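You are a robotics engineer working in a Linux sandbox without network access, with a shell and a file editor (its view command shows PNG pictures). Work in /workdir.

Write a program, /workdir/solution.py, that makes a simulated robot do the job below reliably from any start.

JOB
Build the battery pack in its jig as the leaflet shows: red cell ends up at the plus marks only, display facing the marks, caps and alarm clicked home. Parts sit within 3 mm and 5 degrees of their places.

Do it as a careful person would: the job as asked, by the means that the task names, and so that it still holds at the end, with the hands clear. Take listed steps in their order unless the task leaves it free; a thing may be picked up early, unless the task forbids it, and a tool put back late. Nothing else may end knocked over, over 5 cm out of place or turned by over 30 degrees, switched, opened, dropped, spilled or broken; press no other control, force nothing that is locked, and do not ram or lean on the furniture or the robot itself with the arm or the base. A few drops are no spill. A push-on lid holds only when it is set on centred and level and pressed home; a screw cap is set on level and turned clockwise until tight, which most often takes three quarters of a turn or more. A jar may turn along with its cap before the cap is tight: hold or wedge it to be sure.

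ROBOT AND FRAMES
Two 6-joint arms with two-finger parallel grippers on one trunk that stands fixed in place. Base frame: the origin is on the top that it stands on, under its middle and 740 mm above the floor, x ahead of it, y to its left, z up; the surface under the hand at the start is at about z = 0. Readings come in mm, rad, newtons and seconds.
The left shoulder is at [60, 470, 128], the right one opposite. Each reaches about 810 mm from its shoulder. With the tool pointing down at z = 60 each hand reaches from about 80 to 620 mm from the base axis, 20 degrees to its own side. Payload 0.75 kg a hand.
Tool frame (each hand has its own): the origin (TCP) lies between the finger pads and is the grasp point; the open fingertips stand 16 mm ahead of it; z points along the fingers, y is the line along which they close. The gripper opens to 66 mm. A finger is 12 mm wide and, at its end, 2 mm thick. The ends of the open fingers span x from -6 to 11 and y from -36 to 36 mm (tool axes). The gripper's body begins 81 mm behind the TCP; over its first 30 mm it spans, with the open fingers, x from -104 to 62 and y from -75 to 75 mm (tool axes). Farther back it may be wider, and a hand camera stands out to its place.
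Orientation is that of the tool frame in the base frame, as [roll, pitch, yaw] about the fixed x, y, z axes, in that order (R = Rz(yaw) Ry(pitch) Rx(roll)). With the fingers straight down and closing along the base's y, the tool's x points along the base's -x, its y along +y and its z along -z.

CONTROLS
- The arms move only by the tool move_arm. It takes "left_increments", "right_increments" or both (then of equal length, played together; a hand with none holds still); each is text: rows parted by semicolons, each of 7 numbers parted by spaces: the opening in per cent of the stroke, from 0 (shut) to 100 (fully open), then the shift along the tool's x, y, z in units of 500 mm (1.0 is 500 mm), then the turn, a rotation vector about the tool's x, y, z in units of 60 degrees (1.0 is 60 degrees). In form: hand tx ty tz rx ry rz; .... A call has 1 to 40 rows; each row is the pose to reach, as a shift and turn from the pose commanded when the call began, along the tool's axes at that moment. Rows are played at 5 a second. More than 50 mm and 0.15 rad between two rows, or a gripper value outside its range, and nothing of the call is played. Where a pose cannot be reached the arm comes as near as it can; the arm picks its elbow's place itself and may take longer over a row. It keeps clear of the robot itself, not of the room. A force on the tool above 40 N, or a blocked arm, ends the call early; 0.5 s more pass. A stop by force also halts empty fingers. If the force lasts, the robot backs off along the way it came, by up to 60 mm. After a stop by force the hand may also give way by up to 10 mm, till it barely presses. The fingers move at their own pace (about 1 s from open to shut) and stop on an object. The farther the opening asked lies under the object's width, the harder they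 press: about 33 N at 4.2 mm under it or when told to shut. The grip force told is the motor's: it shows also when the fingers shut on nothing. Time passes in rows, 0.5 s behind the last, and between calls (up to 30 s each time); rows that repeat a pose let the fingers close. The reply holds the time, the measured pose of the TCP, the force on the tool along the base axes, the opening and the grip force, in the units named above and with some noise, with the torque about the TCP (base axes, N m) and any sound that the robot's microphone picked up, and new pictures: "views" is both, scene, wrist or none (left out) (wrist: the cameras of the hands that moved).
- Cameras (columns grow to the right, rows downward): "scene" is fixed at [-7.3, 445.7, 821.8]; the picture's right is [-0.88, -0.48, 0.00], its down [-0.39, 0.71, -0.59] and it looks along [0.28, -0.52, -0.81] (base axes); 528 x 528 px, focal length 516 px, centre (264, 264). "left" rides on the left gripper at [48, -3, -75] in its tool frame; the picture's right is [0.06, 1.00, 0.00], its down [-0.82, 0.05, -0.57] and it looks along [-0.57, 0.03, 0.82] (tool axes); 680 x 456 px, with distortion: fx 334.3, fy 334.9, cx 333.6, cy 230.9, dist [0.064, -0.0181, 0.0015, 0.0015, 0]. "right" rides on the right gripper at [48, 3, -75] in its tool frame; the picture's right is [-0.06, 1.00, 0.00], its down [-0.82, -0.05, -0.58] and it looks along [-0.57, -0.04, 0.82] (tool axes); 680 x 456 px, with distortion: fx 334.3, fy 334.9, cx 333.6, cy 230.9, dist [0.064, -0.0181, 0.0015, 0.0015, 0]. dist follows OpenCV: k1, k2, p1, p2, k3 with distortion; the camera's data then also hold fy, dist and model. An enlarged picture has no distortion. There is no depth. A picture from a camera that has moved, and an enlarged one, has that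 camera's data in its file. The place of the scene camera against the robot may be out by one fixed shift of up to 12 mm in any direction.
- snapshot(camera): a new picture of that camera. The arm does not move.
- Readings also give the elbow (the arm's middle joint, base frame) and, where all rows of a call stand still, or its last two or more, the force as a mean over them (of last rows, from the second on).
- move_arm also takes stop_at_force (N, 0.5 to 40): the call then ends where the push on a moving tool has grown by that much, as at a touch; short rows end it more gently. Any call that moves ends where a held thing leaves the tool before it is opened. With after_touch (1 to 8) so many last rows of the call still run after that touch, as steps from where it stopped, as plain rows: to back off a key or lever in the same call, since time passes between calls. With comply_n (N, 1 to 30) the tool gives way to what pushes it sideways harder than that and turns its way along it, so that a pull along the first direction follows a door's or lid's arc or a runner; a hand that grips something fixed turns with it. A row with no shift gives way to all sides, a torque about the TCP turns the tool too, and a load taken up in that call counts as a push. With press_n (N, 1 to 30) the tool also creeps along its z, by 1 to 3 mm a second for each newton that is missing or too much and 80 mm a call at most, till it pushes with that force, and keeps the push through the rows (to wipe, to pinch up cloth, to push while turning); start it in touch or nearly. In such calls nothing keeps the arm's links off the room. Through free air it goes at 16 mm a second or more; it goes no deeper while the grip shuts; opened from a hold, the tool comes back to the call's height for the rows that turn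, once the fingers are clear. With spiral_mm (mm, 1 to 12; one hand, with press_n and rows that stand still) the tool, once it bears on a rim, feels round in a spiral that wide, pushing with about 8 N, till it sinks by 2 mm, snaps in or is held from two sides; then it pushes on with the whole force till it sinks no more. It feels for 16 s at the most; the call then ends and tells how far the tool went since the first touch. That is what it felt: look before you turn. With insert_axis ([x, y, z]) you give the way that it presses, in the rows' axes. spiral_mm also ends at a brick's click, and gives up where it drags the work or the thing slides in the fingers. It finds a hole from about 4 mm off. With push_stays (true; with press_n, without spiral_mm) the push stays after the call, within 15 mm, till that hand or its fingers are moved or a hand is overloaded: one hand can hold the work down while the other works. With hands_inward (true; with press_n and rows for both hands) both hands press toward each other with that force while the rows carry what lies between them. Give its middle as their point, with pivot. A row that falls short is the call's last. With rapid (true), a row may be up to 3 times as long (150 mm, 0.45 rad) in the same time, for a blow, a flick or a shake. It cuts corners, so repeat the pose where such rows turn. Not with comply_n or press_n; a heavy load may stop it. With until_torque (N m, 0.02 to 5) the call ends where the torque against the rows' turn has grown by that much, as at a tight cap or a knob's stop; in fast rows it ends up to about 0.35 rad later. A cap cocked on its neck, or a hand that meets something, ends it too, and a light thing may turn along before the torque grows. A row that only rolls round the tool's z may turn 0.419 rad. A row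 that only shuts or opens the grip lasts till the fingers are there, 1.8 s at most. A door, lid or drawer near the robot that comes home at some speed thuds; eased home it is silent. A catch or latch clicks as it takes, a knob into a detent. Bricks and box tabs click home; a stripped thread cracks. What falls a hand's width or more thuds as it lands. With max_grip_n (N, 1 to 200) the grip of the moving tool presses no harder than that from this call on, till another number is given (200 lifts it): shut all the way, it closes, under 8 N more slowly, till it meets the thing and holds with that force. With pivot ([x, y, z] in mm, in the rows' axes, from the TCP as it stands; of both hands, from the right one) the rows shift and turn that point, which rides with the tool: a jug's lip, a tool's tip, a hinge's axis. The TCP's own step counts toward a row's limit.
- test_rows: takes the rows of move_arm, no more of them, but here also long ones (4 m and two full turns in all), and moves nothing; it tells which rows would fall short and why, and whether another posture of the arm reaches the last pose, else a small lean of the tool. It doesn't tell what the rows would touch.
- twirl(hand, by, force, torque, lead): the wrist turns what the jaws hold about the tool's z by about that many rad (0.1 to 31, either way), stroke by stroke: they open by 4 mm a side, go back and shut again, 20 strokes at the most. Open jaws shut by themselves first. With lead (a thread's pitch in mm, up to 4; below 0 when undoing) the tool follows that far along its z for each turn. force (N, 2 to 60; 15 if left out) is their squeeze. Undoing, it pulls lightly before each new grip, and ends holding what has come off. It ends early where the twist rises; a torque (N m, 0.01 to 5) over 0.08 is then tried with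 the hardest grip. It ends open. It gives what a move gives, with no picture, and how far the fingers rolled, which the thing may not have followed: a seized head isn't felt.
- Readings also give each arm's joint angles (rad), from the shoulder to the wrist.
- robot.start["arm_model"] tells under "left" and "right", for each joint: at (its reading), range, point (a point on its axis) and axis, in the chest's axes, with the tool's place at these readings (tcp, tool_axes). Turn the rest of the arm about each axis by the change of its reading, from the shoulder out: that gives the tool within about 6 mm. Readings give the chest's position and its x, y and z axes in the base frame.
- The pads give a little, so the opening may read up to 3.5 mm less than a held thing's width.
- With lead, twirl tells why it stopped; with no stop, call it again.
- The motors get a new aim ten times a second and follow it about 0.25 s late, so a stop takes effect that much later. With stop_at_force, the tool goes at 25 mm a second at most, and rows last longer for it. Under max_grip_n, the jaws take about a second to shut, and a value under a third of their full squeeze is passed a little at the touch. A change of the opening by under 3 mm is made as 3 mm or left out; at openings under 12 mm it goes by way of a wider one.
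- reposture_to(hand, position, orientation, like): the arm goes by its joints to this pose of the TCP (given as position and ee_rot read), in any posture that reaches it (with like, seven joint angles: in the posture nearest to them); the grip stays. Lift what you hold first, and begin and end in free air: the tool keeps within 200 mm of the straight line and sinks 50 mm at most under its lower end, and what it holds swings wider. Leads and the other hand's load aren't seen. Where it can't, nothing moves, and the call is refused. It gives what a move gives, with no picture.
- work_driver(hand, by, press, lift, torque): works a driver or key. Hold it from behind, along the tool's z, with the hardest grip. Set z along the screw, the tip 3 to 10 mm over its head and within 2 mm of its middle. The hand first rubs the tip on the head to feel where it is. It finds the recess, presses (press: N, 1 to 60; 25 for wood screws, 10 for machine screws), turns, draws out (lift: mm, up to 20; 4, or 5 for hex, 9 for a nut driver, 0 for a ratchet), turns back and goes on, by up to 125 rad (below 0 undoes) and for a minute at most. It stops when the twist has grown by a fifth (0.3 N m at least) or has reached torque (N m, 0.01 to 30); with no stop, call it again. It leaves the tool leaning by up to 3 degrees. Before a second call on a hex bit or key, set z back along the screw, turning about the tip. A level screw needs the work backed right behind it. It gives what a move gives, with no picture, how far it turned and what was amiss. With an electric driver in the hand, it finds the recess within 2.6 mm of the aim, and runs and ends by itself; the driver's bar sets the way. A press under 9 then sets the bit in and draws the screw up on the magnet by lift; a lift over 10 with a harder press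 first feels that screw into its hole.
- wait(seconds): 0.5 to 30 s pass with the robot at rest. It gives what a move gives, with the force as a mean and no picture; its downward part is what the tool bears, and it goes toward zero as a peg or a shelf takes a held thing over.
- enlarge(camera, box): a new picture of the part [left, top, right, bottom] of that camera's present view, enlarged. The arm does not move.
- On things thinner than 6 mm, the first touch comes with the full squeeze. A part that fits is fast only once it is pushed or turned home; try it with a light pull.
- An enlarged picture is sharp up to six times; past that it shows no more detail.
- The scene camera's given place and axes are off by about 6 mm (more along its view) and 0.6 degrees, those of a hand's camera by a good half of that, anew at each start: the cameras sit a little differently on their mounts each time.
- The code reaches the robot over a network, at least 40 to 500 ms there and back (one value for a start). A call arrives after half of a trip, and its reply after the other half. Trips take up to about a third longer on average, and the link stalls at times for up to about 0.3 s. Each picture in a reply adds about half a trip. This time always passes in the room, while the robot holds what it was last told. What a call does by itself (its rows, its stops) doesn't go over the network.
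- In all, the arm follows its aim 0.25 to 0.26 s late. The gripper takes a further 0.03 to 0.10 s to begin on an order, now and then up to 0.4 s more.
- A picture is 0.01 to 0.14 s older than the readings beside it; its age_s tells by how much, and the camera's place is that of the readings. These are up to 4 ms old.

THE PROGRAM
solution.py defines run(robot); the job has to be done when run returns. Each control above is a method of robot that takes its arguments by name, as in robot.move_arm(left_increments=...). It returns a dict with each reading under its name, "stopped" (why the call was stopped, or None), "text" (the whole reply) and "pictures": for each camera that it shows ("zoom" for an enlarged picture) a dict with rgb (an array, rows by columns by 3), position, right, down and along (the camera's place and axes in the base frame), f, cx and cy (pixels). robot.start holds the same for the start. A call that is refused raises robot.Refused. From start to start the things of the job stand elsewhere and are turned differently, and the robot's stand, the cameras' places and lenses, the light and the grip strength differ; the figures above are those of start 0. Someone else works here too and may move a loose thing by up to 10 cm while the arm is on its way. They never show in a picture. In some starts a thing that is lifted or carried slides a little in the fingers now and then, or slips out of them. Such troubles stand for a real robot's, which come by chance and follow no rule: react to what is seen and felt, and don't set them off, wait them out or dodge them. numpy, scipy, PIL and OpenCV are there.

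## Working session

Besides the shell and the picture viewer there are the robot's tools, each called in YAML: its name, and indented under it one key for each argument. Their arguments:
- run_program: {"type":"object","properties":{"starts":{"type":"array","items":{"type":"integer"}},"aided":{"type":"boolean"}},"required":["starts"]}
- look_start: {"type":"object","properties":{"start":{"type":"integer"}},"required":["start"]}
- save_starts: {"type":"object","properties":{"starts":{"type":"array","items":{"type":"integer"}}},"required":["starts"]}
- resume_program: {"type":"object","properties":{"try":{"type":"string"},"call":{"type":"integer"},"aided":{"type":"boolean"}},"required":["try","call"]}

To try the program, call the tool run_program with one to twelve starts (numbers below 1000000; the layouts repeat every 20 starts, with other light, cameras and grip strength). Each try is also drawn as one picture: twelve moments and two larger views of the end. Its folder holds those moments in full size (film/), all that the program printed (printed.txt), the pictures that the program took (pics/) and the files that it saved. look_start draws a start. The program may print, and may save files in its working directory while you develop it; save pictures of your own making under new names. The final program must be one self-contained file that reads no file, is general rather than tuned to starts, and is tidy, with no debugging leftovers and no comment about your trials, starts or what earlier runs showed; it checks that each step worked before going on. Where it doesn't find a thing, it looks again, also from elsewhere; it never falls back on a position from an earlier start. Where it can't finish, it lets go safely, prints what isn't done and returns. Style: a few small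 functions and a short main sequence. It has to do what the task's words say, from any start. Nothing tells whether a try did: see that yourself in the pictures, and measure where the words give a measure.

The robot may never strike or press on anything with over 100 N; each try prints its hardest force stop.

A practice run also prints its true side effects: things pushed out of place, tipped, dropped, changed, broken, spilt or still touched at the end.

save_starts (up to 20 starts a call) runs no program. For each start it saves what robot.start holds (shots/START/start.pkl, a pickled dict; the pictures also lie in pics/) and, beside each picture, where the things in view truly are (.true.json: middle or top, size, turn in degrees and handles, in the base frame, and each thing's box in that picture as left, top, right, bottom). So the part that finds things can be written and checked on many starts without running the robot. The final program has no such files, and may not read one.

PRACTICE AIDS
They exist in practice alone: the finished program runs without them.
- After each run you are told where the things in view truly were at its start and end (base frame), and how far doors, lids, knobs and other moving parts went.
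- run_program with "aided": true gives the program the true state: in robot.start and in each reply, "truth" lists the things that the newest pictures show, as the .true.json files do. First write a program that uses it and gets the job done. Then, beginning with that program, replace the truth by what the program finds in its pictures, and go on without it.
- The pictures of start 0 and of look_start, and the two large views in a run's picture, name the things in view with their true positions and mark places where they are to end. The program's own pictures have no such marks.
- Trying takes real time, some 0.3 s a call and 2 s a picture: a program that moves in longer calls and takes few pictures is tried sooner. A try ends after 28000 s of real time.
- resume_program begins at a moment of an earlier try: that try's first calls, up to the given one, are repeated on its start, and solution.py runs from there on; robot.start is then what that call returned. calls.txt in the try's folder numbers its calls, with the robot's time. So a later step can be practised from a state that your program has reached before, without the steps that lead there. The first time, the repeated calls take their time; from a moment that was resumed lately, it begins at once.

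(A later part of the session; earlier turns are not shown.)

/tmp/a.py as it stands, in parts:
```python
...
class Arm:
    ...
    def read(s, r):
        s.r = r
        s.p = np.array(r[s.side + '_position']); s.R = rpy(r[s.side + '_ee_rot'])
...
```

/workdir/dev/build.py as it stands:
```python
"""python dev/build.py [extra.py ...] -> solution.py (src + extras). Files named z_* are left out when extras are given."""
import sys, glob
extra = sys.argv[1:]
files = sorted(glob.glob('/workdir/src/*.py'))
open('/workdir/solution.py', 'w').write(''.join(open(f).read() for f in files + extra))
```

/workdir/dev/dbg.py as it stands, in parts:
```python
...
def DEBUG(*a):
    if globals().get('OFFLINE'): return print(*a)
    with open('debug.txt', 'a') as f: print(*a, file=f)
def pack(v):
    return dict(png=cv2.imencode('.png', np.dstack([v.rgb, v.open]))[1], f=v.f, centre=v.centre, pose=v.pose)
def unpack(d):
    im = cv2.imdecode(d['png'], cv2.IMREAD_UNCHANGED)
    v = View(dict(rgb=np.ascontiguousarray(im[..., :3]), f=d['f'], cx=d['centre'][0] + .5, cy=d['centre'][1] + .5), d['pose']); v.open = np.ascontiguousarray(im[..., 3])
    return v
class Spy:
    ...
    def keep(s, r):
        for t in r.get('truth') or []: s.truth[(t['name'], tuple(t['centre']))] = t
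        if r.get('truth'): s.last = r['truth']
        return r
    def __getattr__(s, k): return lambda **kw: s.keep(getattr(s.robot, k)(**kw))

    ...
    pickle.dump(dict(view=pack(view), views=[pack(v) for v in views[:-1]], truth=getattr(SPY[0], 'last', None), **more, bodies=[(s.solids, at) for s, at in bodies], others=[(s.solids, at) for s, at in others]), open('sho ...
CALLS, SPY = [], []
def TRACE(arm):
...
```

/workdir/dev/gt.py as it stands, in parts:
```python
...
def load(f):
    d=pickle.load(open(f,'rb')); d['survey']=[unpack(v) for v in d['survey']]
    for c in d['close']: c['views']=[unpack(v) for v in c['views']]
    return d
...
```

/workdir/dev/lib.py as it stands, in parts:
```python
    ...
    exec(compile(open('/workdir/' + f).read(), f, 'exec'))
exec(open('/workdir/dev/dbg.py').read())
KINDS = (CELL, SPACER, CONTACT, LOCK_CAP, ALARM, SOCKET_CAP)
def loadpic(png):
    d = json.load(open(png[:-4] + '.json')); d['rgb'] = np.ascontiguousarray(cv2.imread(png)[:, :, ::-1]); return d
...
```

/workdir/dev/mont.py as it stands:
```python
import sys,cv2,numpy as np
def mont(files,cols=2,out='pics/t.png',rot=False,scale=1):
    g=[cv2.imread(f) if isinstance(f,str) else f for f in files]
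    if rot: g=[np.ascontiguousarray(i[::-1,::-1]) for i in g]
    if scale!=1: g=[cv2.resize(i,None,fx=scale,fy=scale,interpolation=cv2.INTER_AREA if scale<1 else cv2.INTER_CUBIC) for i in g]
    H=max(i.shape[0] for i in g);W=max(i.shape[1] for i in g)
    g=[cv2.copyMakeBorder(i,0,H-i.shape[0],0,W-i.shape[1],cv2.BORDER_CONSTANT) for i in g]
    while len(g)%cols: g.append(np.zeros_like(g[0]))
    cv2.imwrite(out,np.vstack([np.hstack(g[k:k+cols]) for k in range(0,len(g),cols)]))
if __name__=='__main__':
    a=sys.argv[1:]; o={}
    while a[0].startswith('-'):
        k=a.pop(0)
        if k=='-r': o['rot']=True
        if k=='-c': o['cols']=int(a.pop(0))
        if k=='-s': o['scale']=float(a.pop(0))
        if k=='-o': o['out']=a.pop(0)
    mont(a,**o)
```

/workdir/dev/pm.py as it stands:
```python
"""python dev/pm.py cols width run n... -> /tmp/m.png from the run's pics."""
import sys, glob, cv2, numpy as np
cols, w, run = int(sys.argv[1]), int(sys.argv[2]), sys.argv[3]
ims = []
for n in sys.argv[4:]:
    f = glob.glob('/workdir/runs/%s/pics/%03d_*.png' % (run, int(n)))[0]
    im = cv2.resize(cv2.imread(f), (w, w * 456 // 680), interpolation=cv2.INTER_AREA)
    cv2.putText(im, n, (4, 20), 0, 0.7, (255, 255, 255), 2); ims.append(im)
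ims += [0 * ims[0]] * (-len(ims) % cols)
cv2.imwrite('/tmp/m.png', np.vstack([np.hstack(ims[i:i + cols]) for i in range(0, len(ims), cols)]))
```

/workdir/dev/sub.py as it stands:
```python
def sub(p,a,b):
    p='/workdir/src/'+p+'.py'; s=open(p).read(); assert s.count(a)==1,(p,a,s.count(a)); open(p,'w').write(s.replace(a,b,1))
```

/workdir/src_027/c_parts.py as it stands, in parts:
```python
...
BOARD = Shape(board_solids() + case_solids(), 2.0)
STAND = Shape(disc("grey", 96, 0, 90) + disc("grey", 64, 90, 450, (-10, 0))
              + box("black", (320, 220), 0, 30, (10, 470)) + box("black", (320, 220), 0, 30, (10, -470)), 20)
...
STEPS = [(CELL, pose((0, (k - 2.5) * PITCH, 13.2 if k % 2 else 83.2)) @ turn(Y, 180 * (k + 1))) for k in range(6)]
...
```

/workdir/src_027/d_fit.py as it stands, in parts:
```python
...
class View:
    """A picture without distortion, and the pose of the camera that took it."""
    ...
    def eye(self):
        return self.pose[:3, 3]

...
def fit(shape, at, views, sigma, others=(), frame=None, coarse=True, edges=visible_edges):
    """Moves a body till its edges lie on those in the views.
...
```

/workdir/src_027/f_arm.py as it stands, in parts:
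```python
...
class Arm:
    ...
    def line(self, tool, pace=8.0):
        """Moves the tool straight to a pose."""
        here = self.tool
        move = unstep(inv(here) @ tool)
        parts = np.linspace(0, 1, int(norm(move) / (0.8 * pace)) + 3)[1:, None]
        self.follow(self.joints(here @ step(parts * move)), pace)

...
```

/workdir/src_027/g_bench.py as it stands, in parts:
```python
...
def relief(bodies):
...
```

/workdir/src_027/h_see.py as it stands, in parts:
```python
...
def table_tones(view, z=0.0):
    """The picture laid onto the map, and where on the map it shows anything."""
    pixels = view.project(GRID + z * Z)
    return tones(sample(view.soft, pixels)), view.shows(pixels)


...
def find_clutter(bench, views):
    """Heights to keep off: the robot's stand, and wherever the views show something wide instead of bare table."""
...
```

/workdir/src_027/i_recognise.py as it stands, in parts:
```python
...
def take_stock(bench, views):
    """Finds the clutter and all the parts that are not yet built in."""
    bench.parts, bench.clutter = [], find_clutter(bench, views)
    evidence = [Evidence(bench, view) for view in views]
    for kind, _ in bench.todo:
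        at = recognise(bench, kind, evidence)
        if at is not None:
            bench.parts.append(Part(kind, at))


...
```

View /tmp/m.png

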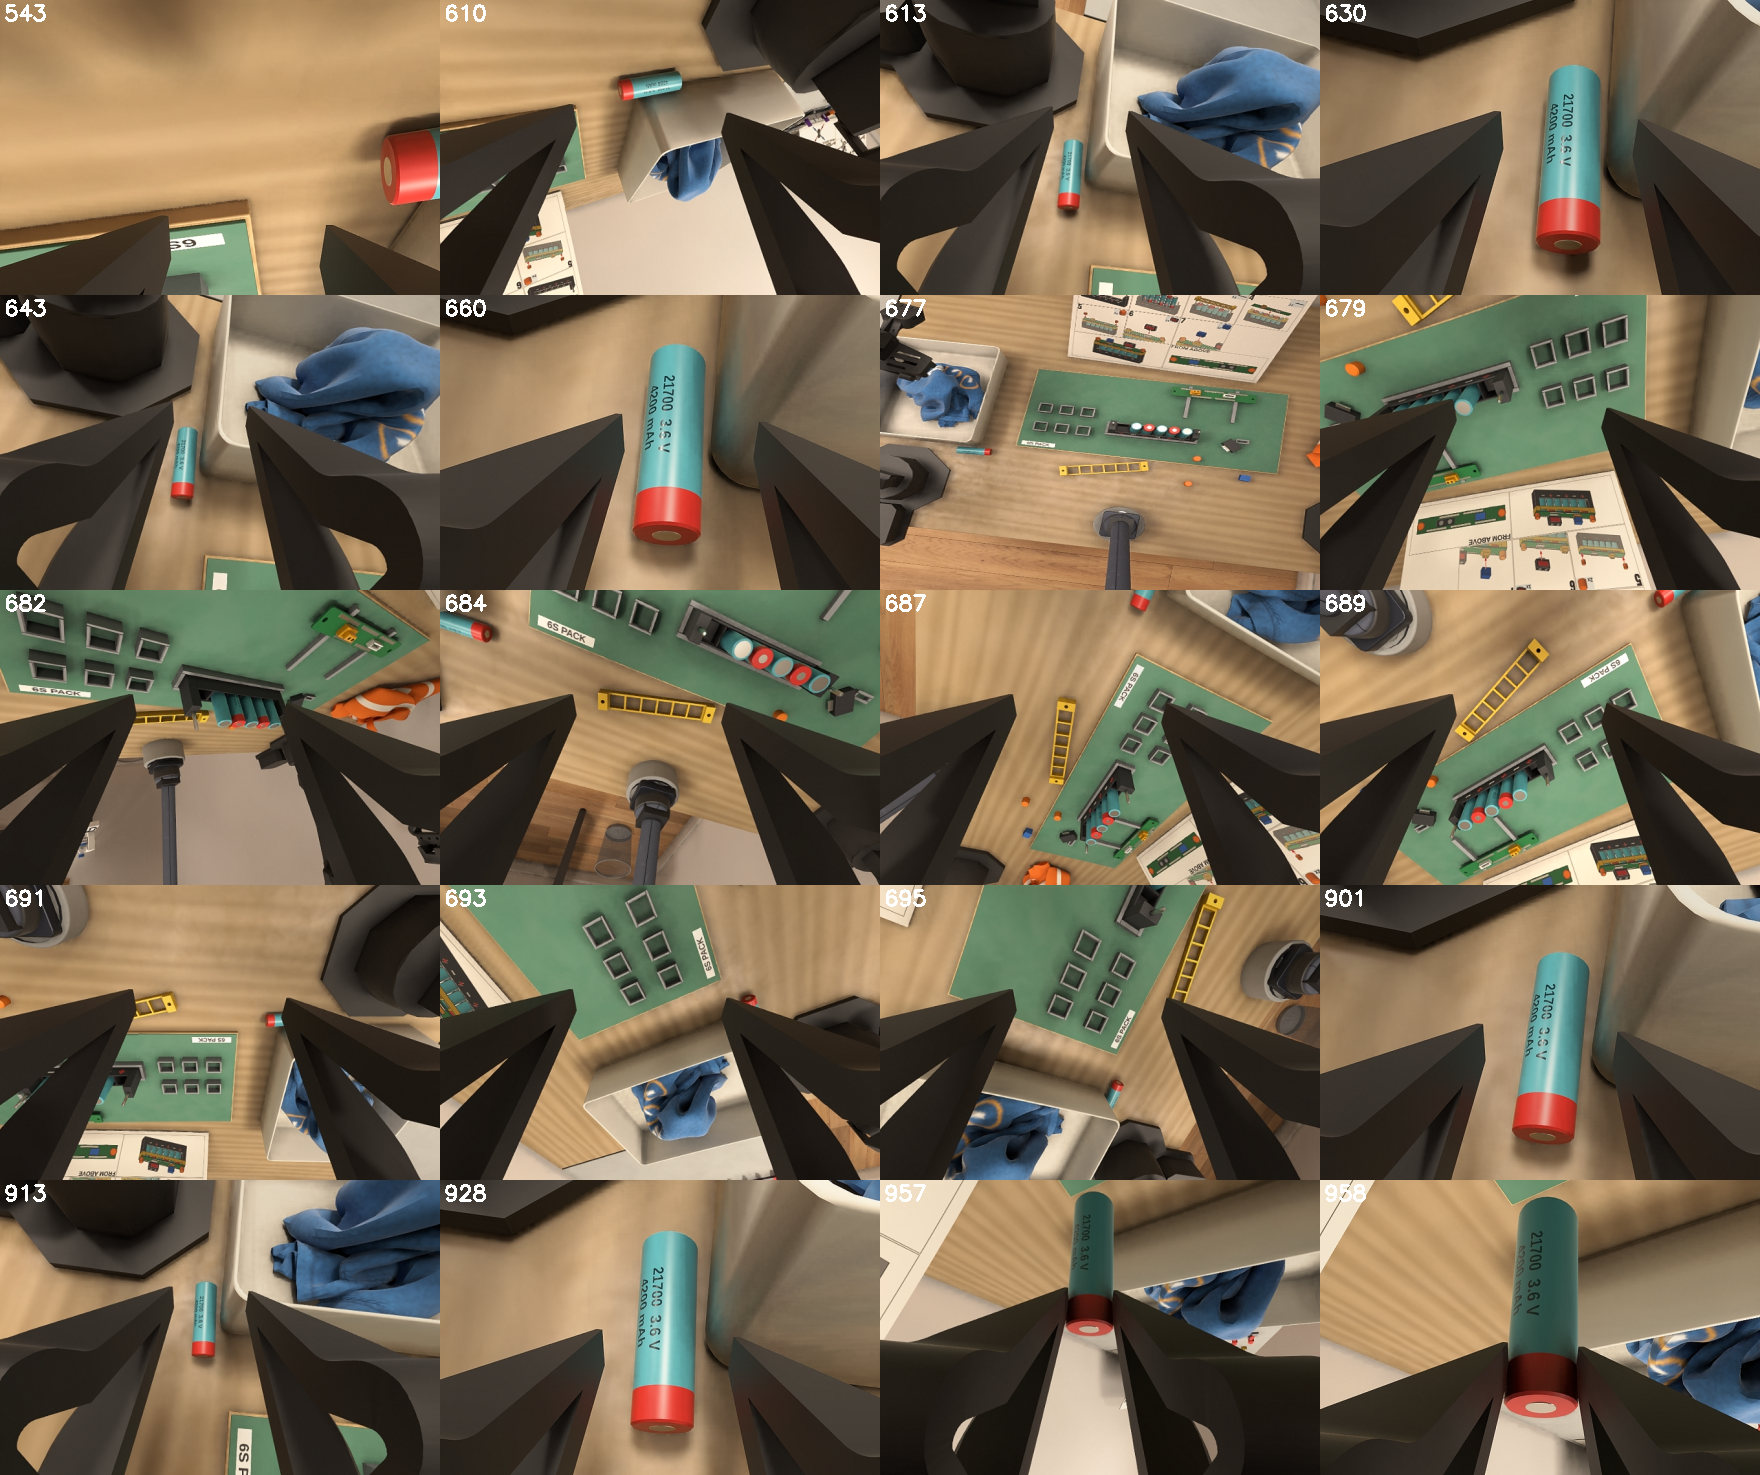

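```bash
cd /workdir && cat dev/sub.py; python - <<'E'
exec(open('dev/sub.py').read())
sub('i_recognise', '''    bench.parts, bench.clutter = [], find_clutter(bench, views)
''', '''    DUMP(bench, views)  # DEBUG
    bench.parts, bench.clutter = [], find_clutter(bench, views)
''')
s = open('dev/dbg.py').read()
s = s.replace("CALLS, SPY = [], []", '''CALLS, SPY, DUMPS = [], [], []
def DUMP(bench, views):
    if globals().get('OFFLINE'): return
    DUMPS.append(0); DEBUG('  [survey %d]' % len(DUMPS))
    pickle.dump(dict(views=[pack(v) for v in views], board=bench.board, done=len(bench.built) - 1, truth=getattr(SPY[0], 'last', None), scene=SPY[0].scene,
                     parts=[(p.kind.name, p.at) for p in bench.parts]), open('survey%d.pkl' % len(DUMPS), 'wb'))''')
s = s.replace("        if r.get('truth'): s.last = r['truth']\n", "        if r.get('truth'): s.last = r['truth']\n        if 'scene' in (r.get('pictures') or {}): s.scene = r['pictures']['scene']\n")
open('dev/dbg.py', 'w').write(s)
E
python dev/build.py dev/dbg.py; cat dev/lib.py | head -40; python dev/pm.py 4 440 027_start401 $(ls runs/027_start401/pics/*.png | xargs -n1 basename | cut -d_ -f1 | sort -n | awk '$1>990 && $1<1100' | head -12)
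```

```text
def sub(p,a,b):
    p='/workdir/src/'+p+'.py'; s=open(p).read(); assert s.count(a)==1,(p,a,s.count(a)); open(p,'w').write(s.replace(a,b,1))
import sys, json, pickle, glob, os, time
OFFLINE=True
sys.path.insert(0, '/workdir/dev')
from mont import mont
for f in [g[9:] for g in sorted(glob.glob('/workdir/src/*.py'))]:
    exec(compile(open('/workdir/' + f).read(), f, 'exec'))
exec(open('/workdir/dev/dbg.py').read())
KINDS = (CELL, SPACER, CONTACT, LOCK_CAP, ALARM, SOCKET_CAP)
def loadpic(png):
    d = json.load(open(png[:-4] + '.json')); d['rgb'] = np.ascontiguousarray(cv2.imread(png)[:, :, ::-1]); return d
def overlay(view, bodies, scale=2, crop=None):
    im = cv2.resize(view.rgb[:, :, ::-1], None, fx=scale, fy=scale, interpolation=cv2.INTER_CUBIC)
    for i, (s, at) in enumerate(bodies):
        _, px, n, pa = visible_edges(view, s, at, bodies[:i] + bodies[i + 1:])
        for p in (px + 0.5) * scale - 0.5:
            cv2.circle(im, tuple(np.int32(np.rint(p * 16))), 16, (255, 0, 255), -1, cv2.LINE_AA, 4)
    if crop: im = im[int(crop[1] * scale):int(crop[3] * scale), int(crop[0] * scale):int(crop[2] * scale)]
    return im
def locate(view, shape, at, sigma, others=(), coarse=True):
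    frame = pose(view.eye)
    new, share, info = fit(shape, at, [view], sigma, others, frame, coarse)
    view.pose = at @ inv(new) @ view.pose
    return share, info
from scipy.spatial import cKDTree
def bundle(make, D, free, items, spacing, widths=(4,4,3,3,2.5,2,1.5,1.2), sigd=1.0, span=14):
    D = dict(D); D0 = dict(D)
    for it, width in enumerate(widths):
        S = Shape(make(D), spacing)
        T0 = np.array(make(D), float)[:, :6]
        dT = [(np.array(make({**D, k: D[k] + 0.01}), float)[:, :6] - T0) / 0.01 for k in free]
        K = len(free); A = np.eye(K) / sigd ** 2 * 10.0; b = -np.array([D[k] - D0[k] for k in free]) / sigd ** 2 * 10; sh = []; back = []
        for I in items:
            at = I['at']; R_, J_, W_, E_ = [], [], [], []
            for v in I['views']:
                pt, px, n, pa = visible_edges(v, S, at, I.get('others', ()))
                if len(pt) < 10: continue
                loc = apply(inv(at), pt)
                corner, rounded, _ = S.edges_from(apply(inv(at), v.eye))
                idx = cKDTree(rounded).query(loc)[1]; loc = corner[idx]
                own = np.where(idx < len(S.edges[3]), S.edges[3][np.minimum(idx, len(S.edges[3]) - 1)], np.abs(S.gaps(loc) + 1e3 * ~S.round).argmin(1))
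```

run_program:
  starts: [401,408]
  aided: true

```text
start 401: the program ran to its end; ended at 2177 s after 1213 calls; force stops 0; side effects: none; picture: runs/028_start401/film.png
truly, at the start (base frame, mm): battery cell middle [298.0, 274.0, 35.0], turned 23.0 degrees; battery cell middle [265.0, 117.0, 44.0], turned -65.0 degrees; battery cell middle [427.0, 174.0, 44.0], turned -16.0 degrees; battery cell middle [265.0, 162.0, 44.0], turned -15.0 degrees; battery cell middle [389.0, 146.0, 44.0], turned -94.0 degrees; battery cell middle [325.0, 207.0, 44.0], turned 35.0 degrees; cell spacer middle [307.0, -304.0, 15.0], turned 176.0 degrees; contact board middle [423.0, -137.0, 27.0], turned -90.0 degrees; lock cap middle [91.0, -157.0, 7.0], turned -120.0 degrees; lock cap middle [88.0, -92.0, 7.0], turned 106.0 degrees; socket cap middle [128.0, -249.0, 7.0], turned -11.0 degrees; voltage alarm middle [265.0, -183.0, 16.0], turned 60.0 degrees; cell case middle [282.0, -25.0, 52.0], turned -90.0 degrees; green project board middle [327.0, -25.0, 12.0], turned -90.0 degrees; battery pack leaflet middle [589.0, -48.0, 133.0], turned -94.0 degrees; blue club t-shirt middle [342.0, 426.0, 39.0], its own corners (two of the hem, then the upper outer ends) [[346.0, 507.0, 6.0], [365.0, 431.0, 5.0], [243.0, 410.0, 5.0], [415.0, 487.0, 7.0]], the middle of its top edge [289.0, 334.0, 6.0], 17% lying open
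truly, at the end (base frame, mm): battery cell middle [282.0, 38.0, 48.0], turned 42.0 degrees; battery cell middle [282.0, -38.0, 48.0], turned 155.0 degrees; battery cell middle [282.0, -13.0, 48.0], turned 163.0 degrees; battery cell middle [282.0, 13.0, 48.0], turned -117.0 degrees; battery cell middle [282.0, -63.0, 48.0], turned -172.0 degrees; battery cell middle [282.0, -87.0, 48.0], turned -51.0 degrees; cell spacer middle [282.0, -25.0, 75.0], turned 90.0 degrees; contact board middle [282.0, -25.0, 92.0], turned -90.0 degrees; lock cap middle [282.0, 58.0, 94.0], turned 126.0 degrees; lock cap middle [282.0, -109.0, 94.0], turned 53.0 degrees; socket cap middle [281.0, 15.0, 102.0], turned 90.0 degrees; voltage alarm middle [282.0, -57.0, 102.0], turned -90.0 degrees; blue club t-shirt middle [342.0, 426.0, 39.0], its own corners (two of the hem, then the upper outer ends) [[346.0, 507.0, 6.0], [365.0, 431.0, 5.0], [243.0, 410.0, 5.0], [415.0, 487.0, 7.0]], the middle of its top edge [289.0, 334.0, 6.0], 17% lying open; shirt tub middle [332.0, 435.0, 43.0], turned -180.0 degrees; landing pad middle [308.0, -463.0, 24.0], its own corners [[316.0, -469.0, 1.0], [233.0, -375.0, 10.0], [296.0, -412.0, 90.0], [411.0, -577.0, 1.0]], 19% lying open; cell case middle [282.0, -25.0, 52.0], turned -90.0 degrees
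The pack is built.

start 408: the program ran to its end; ended at 2242 s after 1455 calls; force stops 0; side effects: none; picture: runs/028_start408/film.png
truly, at the start (base frame, mm): battery cell middle [143.0, 247.0, 10.0], turned -96.0 degrees; battery cell middle [265.0, 117.0, 44.0], turned -65.0 degrees; battery cell middle [325.0, 162.0, 44.0], turned -40.0 degrees; battery cell middle [265.0, 162.0, 44.0], turned -15.0 degrees; battery cell middle [358.0, 107.0, 44.0], turned 87.0 degrees; battery cell middle [325.0, 207.0, 44.0], turned 35.0 degrees; cell spacer middle [164.0, 58.0, 8.0], turned 102.0 degrees; contact board middle [423.0, -137.0, 27.0], turned -90.0 degrees; lock cap middle [140.0, -122.0, 7.0], turned -120.0 degrees; lock cap middle [217.0, -128.0, 16.0], turned -25.0 degrees; socket cap middle [175.0, -234.0, 7.0], turned -96.0 degrees; voltage alarm middle [267.0, -192.0, 16.0], turned 44.0 degrees; cell case middle [282.0, -25.0, 52.0], turned -90.0 degrees; green project board middle [327.0, -25.0, 12.0], turned -90.0 degrees; battery pack leaflet middle [593.0, -22.0, 133.0], turned -93.0 degrees; blue club t-shirt middle [342.0, 426.0, 39.0], its own corners (two of the hem, then the upper outer ends) [[347.0, 507.0, 6.0], [365.0, 431.0, 5.0], [244.0, 410.0, 5.0], [415.0, 487.0, 7.0]], the middle of its top edge [289.0, 334.0, 6.0], 17% lying open
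truly, at the end (base frame, mm): battery cell middle [283.0, 38.0, 48.0], turned 140.0 degrees; battery cell middle [283.0, -87.0, 48.0], turned -60.0 degrees; battery cell middle [283.0, -62.0, 48.0], turned -18.0 degrees; cell spacer middle [283.0, -24.0, 75.0], turned 90.0 degrees; contact board middle [282.0, -24.0, 92.0], turned -90.0 degrees; lock cap middle [283.0, 59.0, 94.0], turned -20.0 degrees; lock cap middle [282.0, -108.0, 94.0], turned 62.0 degrees; socket cap middle [282.0, 16.0, 102.0], turned 90.0 degrees; voltage alarm middle [282.0, -56.0, 102.0], turned -91.0 degrees; blue club t-shirt middle [342.0, 426.0, 39.0], its own corners (two of the hem, then the upper outer ends) [[347.0, 507.0, 6.0], [365.0, 431.0, 5.0], [244.0, 410.0, 5.0], [415.0, 487.0, 7.0]], the middle of its top edge [289.0, 334.0, 6.0], 17% lying open; shirt tub middle [332.0, 435.0, 43.0], turned 180.0 degrees; landing pad middle [307.0, -463.0, 24.0], its own corners [[316.0, -469.0, 1.0], [233.0, -375.0, 10.0], [296.0, -412.0, 90.0], [411.0, -577.0, 1.0]], 19% lying open; cell case middle [283.0, -25.0, 52.0], turned -90.0 degrees; green project board middle [327.0, -25.0, 12.0], turned -90.0 degrees
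Trying again: the cell is not where it was.
The pack is built.
```

```bash
cd /workdir && sed -n 1036,1056p runs/027_start401/calls.txt; ls runs/027_start401/pics/*.png | xargs -n1 basename | sort -n | awk -F_ '$1>990 && $1<1100' | tr '\n' ' '; grep -n CUT runs/028*/debug.txt; grep -v "^    step\|sight\|kept off" runs/028_start408/debug.txt | sed -n '/TROUBLE/,+32p' | cut -c1-200; grep "MOVE lock" runs/028_start401/debug.txt
```

```text
1036 1847.4 s move_arm
1037 1848.8 s move_arm
1038 1850.3 s move_arm
1039 1851.7 s move_arm
1040 1853.1 s move_arm
1041 1854.5 s move_arm
1042 1855.9 s move_arm
1043 1857.3 s move_arm
1044 1858.7 s move_arm
1045 1860.1 s move_arm
1046 1861.3 s move_arm
1047 1866.6 s move_arm
1048 1870.4 s move_arm
1049 1875.0 s move_arm
1050 1880.3 s move_arm
1051 1885.0 s move_arm
1052 1888.3 s move_arm
1053 1888.8 s snapshot
1054 1893.7 s move_arm
1055 1894.9 s move_arm
1056 1900.8 s move_arm
1018_right.png 1021_right.png 1022_zoom.png 1024_right.png 1025_zoom.png 1029_right.png 1043_zoom.png 1069_right.png 1070_zoom.png TROUBLE the cell is not where it was
  [survey 2]
cell [ 78.4  275.18  10.42] total 0.93 quality 0.88
spacer [153.89  47.36   7.8 ] total 1.43 quality 0.93
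contact board [ 410.19 -151.48   26.84] total 1.44 quality 0.75
lock cap [ 204.61 -139.2    16.79] total 2.31 quality 0.98
lock cap [ 127.24 -132.07    7.39] total 1.49 quality 0.94
alarm [ 253.78 -204.59   16.02] total 2.04 quality 0.87
socket cap [ 161.93 -245.37    7.91] total 1.38 quality 0.93
cell [ 77.68 275.34  10.35] total 0.59 quality 0.88
MOVE cell [ 77.68 275.34  10.35] left cost 18.7 False t 932.3 tilts 30 60 width 21 cpu 146
  refit share 0.87 [ 0.06  0.09 -0.5   0.78  0.08 -2.06] wide 1 
  [show 17]
  looks 0.43 0.26
  gripped 19.8 of 21.0 [-0.57  0.25 -1.23  0.11 -0.38  0.1 ]
  refit share 0.83 [-0.35 -0.11 -0.59 -0.07  0.36  0.01] wide 1 
  [show 18]
cell [114.75 203.04  36.31] total 0.55 quality 0.85
MOVE cell [114.75 203.04  36.31] left cost 0.5 True t 1060.4 tilts 1 0 width 21 cpu 152
  refit share 0.86 [-0.66 -0.45 -1.91  0.06 -1.48 -0.  ] wide 1 
  [show 19]
  looks 0.18 -0.02
  gripped 19.9 of 21.0 [ 0.15 -0.33 -1.46  0.13  0.09  0.06]
  refit share 0.68 [ 0.68 -0.44 -0.13  0.42 -0.02 -0.01] wide 1 
  [show 20]
  left -0.7 False
  refit share 0.76 [-0.71  0.   -0.62  0.2  -0.12 -0.  ] wide 1 
  [show 21]
  seated [271.02  25.14  47.58] off [-0.71  0.   -0.62]
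MOVE spacer [153.89  47.36   7.8 ] right cost 5.0 True t 1164.8 tilts 9 10 width 28 cpu 154
  refit share 0.72 [ 0.88  0.3  -0.84  0.96 -0.53  0.42] wide 1 
  [show 22]
  gripped 26.8 of 28.0 [-0.96  0.34 -0.66 -0.18 -0.14 -0.16]
MOVE lock cap [  85.32 -162.85    6.83] right cost 3.0 True t 1347.7 tilts 20 20 width 16.0 cpu 112
MOVE lock cap [ 82.26 -97.91   6.28] right cost 3.1 True t 1506.2 tilts 20 20 width 16.0 cpu 123
```

View /tmp/m.png

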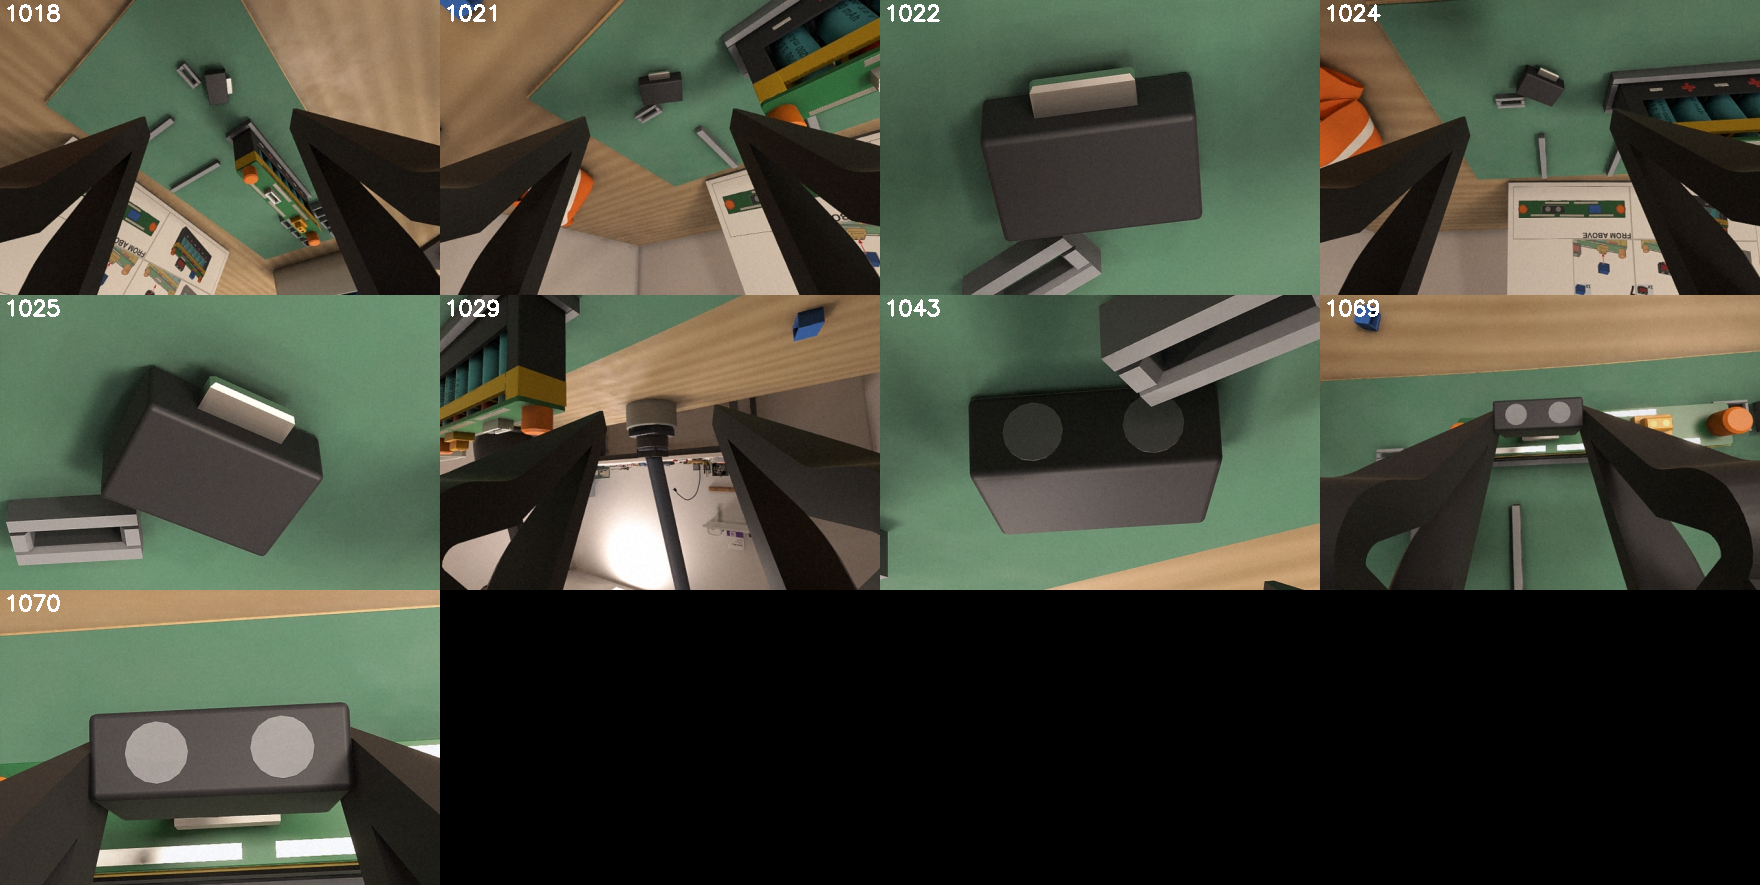

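```bash
cd /workdir && ls runs/027_start401/pics/*.png | xargs -n1 basename | sort -n | awk -F_ '$1>1060' | tr '\n' ' '; echo; sed -n 1000,1053p runs/027_start401/calls.txt | awk '{printf "%s:%.1f%s ", $1, $2-p, ($4=="move_arm"?"":$4); p=$2}'; cat runs/027_start401/pics/1069_right.json | head -c 900
```

```text
1069_right.png 1070_zoom.png 1119_scene.png 1121_left.png 1124_left.png 1127_left.png 1129_left.png 1131_left.png 1133_left.png 1135_left.png 1139_left.png 1145_right.png 1147_right.png 1150_right.png 1154_right.png 1156_right.png 1158_right.png 1160_right.png 1162_right.png 1169_right.png 1173_right.png 1174_zoom.png 1180_right.png 1181_zoom.png 1184_right.png 1196_zoom.png 1221_right.png 1222_zoom.png 1267_right.png 1270_right.png 1271_zoom.png 1273_right.png 1274_zoom.png 1276_right.png 1289_zoom.png 1318_right.png 1319_zoom.png 
1000:1788.2 1001:2.0 1002:4.6 1003:4.6 1004:1.9 1005:1.2 1006:1.1enlarge 1007:1.8 1008:1.4 1009:1.4 1010:1.4 1011:1.4 1012:1.5 1013:1.4 1014:1.4 1015:1.4 1016:1.4 1017:1.4 1018:1.5 1019:1.4 1020:1.4 1021:1.4 1022:1.4 1023:1.4 1024:1.5 1025:1.3 1026:1.5 1027:1.4 1028:1.5 1029:1.4 1030:1.4 1031:1.4 1032:1.4 1033:1.4 1034:1.4 1035:2.0 1036:1.8 1037:1.4 1038:1.5 1039:1.4 1040:1.4 1041:1.4 1042:1.4 1043:1.4 1044:1.4 1045:1.4 1046:1.2 1047:5.3 1048:3.8 1049:4.6 1050:5.3 1051:4.7 1052:3.3 1053:0.5snapshot {"position": [307.5, -49.2, 233.6], "right": [0.1009, 0.9913, -0.0845], "down": [0.9904, -0.1083, -0.0862], "along": [-0.0945, -0.0749, -0.9927], "f": 334.3, "cx": 333.6, "cy": 230.9, "fy": 334.9, "dist": [0.064, -0.0181, 0.0015, 0.0015, 0], "model": "radial", "age_s": 0.023}
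```

```bash
cd /workdir && cat > dev/lost.py <<'E'
"""Rebuilds the surveys of 027_start408 offline -> /tmp/lost.pkl"""
exec(open('/workdir/dev/lib.py').read())
D = pickle.load(open('runs/028_start408/survey2.pkl', 'rb'))
masks = dict(left=unpack(D['views'][0]).open, right=unpack(D['views'][-1]).open)
P = {int(os.path.basename(f).split('_')[0]): f for f in glob.glob('runs/027_start408/pics/*.png')}
built = [(BOARD, np.eye(4))] + [(k.shape, s) for k, s in STEPS[:5]]
out = []
for lo, hi in ((556, 602), (677, 721), (727, 775), (780, 826), (830, 873)):
    views = []
    for n in sorted(P):
        if lo < n <= hi:
            v = View(loadpic(P[n])); v.open = masks['left' if 'left' in P[n] else 'right'].copy()
            best = None, 0
            for sig in ([12, 12, 12, 2, 2, 2], [25, 25, 25, 4, 4, 4], [25, 25, 25, 4, 4, 4]):
                at = fit(built, D['board'], [v], sig, [], v.pose, edges=group_edges)[0]
                at, share, _ = fit(built, at, [v], [4, 4, 4, 1, 1, 1], [], v.pose, edges=group_edges)
                if share > best[1]: best = at, share
                if share > .5: break
            v.pose = D['board'] @ inv(best[0]) @ v.pose
            print(n, '%.2f' % best[1], end='; ')
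            views.append(pack(v))
    print()
    out.append(dict(views=views, board=D['board'], done=5, scene=loadpic(P[lo])))
pickle.dump(out, open('/workdir/dev/lost.pkl', 'wb'))
E
python dev/lost.py
cat > dev/cover.py <<'E'
exec(open('/workdir/dev/lib.py').read())
class B(Bench):
    def __init__(s, d):
        s.board, s.parts, s.clutter, s.mistaken = d['board'], [], relief([(STAND, np.eye(4))]), []
        s.built, s.todo = [(BOARD, np.eye(4))] + [(k.shape, a) for k, a in STEPS[:d['done']]], STEPS[d['done']:]
def mapim(a, top):
    im = cv2.applyColorMap(np.uint8(np.clip(a / top, 0, 1) * 255), cv2.COLORMAP_JET)
    for x in range(0, 700, 100): cv2.line(im, (0, (x + 100) // 2), (640, (x + 100) // 2), (255, 255, 255), 1)
    for y in range(-600, 700, 100): cv2.line(im, ((y + 640) // 2, 0), ((y + 640) // 2, 430), (255, 255, 255), 1)
    return np.ascontiguousarray(im[::-1, ::-1])
if __name__ == '__main__' and 'NOMAIN' not in globals():
    rows = []
    for d in pickle.load(open('dev/lost.pkl', 'rb'))[:4]:
        b = B(d); views = [unpack(v) for v in d['views']]
        take_stock(b, views)
        seen = sum(table_tones(v)[1] * 1.0 for v in views)
        rows.append(np.hstack([mapim(seen, 6), mapim(b.clutter, 150)]))
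    cv2.imwrite('/tmp/m.png', np.vstack(rows))
E
python dev/cover.py
```

```text
558 0.66; 561 0.64; 564 0.61; 566 0.67; 568 0.75; 570 0.73; 572 0.59; 578 0.65; 584 0.58; 587 0.66; 591 0.55; 594 0.74; 596 0.68; 598 0.63; 600 0.50; 602 0.65; 
679 0.66; 682 0.70; 684 0.68; 687 0.78; 689 0.75; 691 0.75; 693 0.66; 695 0.59; 700 0.59; 702 0.64; 705 0.57; 708 0.67; 711 0.71; Traceback (most recent call last):
    m, n = a.shape[-2:]
    ^^^^
ValueError: not enough values to unpack (expected 2, got 0)

During handling of the above exception, another exception occurred:

Traceback (most recent call last):
  File "/workdir/dev/lost.py", line 19, in <module>
    v.pose = D['board'] @ inv(best[0]) @ v.pose
                          ~~~^^^^^^^^^
numpy.linalg.LinAlgError: 0-dimensional array given. Array must be at least two-dimensional
Traceback (most recent call last):
  File "/workdir/dev/cover.py", line 13, in <module>
    for d in pickle.load(open('dev/lost.pkl', 'rb'))[:4]:
                         ~~~~^^^^^^^^^^^^^^^^^^^^^^
FileNotFoundError: [Errno 2] No such file or directory: 'dev/lost.pkl'
```

View /tmp/m.png

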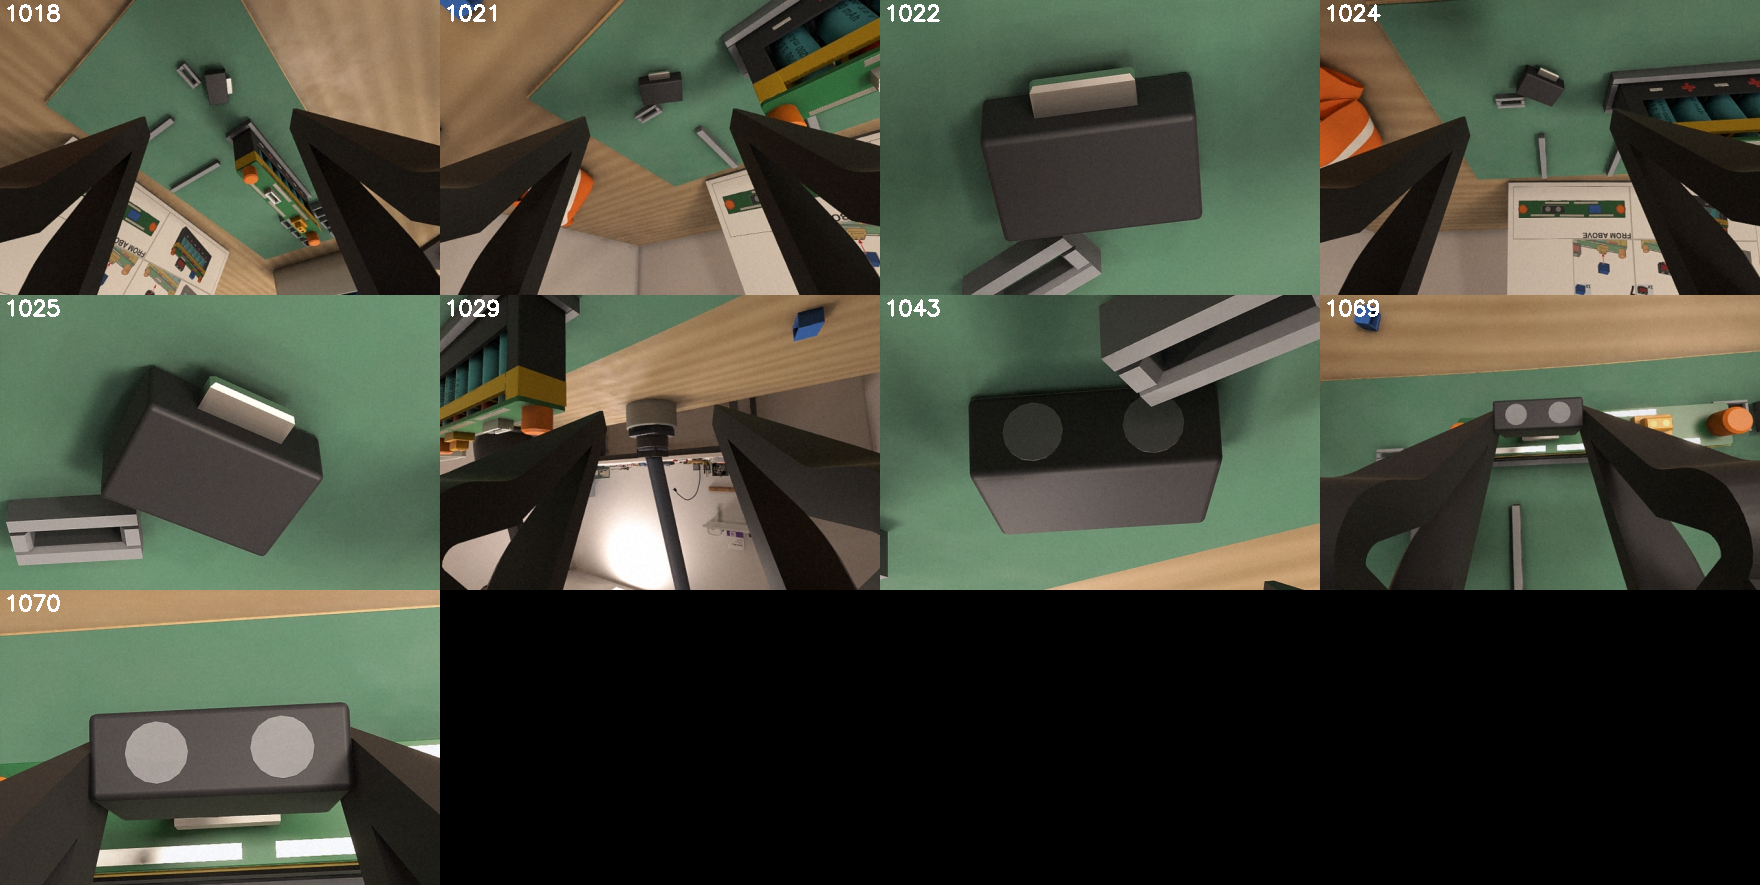

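```bash
cd /workdir && sed -i "s/            v.pose = D\['board'\] @ inv(best\[0\]) @ v.pose/            if best[1] < 0.3: continue\n            v.pose = D['board'] @ inv(best[0]) @ v.pose/" dev/lost.py && python dev/lost.py && python dev/cover.py
```

```text
558 0.66; 561 0.64; 564 0.61; 566 0.67; 568 0.75; 570 0.73; 572 0.59; 578 0.65; 584 0.58; 587 0.66; 591 0.55; 594 0.74; 596 0.68; 598 0.63; 600 0.50; 602 0.65; 
679 0.66; 682 0.70; 684 0.68; 687 0.78; 689 0.75; 691 0.75; 693 0.66; 695 0.59; 700 0.59; 702 0.64; 705 0.57; 708 0.67; 711 0.71; 716 0.55; 721 0.54; 
729 0.65; 732 0.66; 735 0.66; 737 0.68; 739 0.76; 741 0.72; 743 0.67; 748 0.65; 755 0.68; 758 0.67; 761 0.57; 764 0.71; 766 0.62; 768 0.64; 770 0.58; 775 0.58; 
782 0.65; 784 0.74; 787 0.63; 789 0.71; 791 0.71; 793 0.74; 796 0.55; 801 0.69; 808 0.60; 811 0.61; 815 0.58; 817 0.68; 819 0.68; 821 0.65; 824 0.53; 826 0.62; 
832 0.67; 834 0.75; 837 0.67; 840 0.77; 842 0.74; 844 0.72; 846 0.63; 848 0.59; 852 0.60; 854 0.67; 857 0.59; 860 0.68; 863 0.69; 865 0.68; 868 0.55; 873 0.50; 
cell [160.6  318.43  11.01] total 0.20 quality 0.68
cell [543.31  51.77  16.32] total 0.05 quality 0.39
cell [549.03  90.75  21.41] total 0.04 quality 0.37
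cell [547.34 106.3   18.52] total 0.02 quality 0.27
spacer [153.66  47.7    8.76] total 1.67 quality 0.94
contact board [ 410.48 -151.76   26.4 ] total 1.23 quality 0.65
lock cap [ 204.53 -139.09   16.39] total 2.31 quality 0.96
lock cap [ 127.11 -131.34    7.07] total 1.36 quality 0.89
alarm [ 253.25 -204.76   16.73] total 1.99 quality 0.83
socket cap [ 161.29 -245.04    6.29] total 1.54 quality 0.92
cell [152.69 320.02  11.01] total 0.17 quality 0.42
spacer [146.86  46.07   8.89] total 1.37 quality 0.92
contact board [ 410.59 -151.73   26.18] total 1.12 quality 0.69
lock cap [ 204.55 -139.04   17.03] total 1.91 quality 0.97
lock cap [ 127.01 -131.69    6.91] total 1.10 quality 0.93
alarm [ 252.58 -204.8    16.07] total 1.81 quality 0.85
socket cap [ 161.49 -244.87    7.29] total 1.20 quality 0.93
cell [156.78 316.93  11.11] total 0.14 quality 0.47
spacer [146.66  44.93   8.17] total 1.68 quality 0.93
contact board [ 411.   -151.84   25.02] total 0.90 quality 0.56
lock cap [ 204.31 -138.86   16.04] total 2.24 quality 0.96
lock cap [ 126.54 -131.74    6.74] total 1.51 quality 0.93
alarm [ 252.74 -204.39   15.78] total 2.21 quality 0.84
socket cap [ 161.79 -244.86    7.4 ] total 1.45 quality 0.91
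cell [160.73 318.5   12.43] total 0.25 quality 0.71
cell [542.98  68.33  21.53] total 0.06 quality 0.35
cell [546.71  98.89  21.94] total 0.04 quality 0.37
cell [547.74  50.48  11.83] total 0.02 quality 0.23
spacer [146.76  45.45   8.47] total 1.52 quality 0.91
contact board [ 410.72 -151.74   25.95] total 1.04 quality 0.58
lock cap [ 204.32 -138.77   17.28] total 2.02 quality 0.96
lock cap [ 127.25 -131.89    6.89] total 1.24 quality 0.93
alarm [ 252.56 -204.35   15.73] total 2.16 quality 0.85
socket cap [ 161.52 -244.94    7.59] total 1.94 quality 0.95
```

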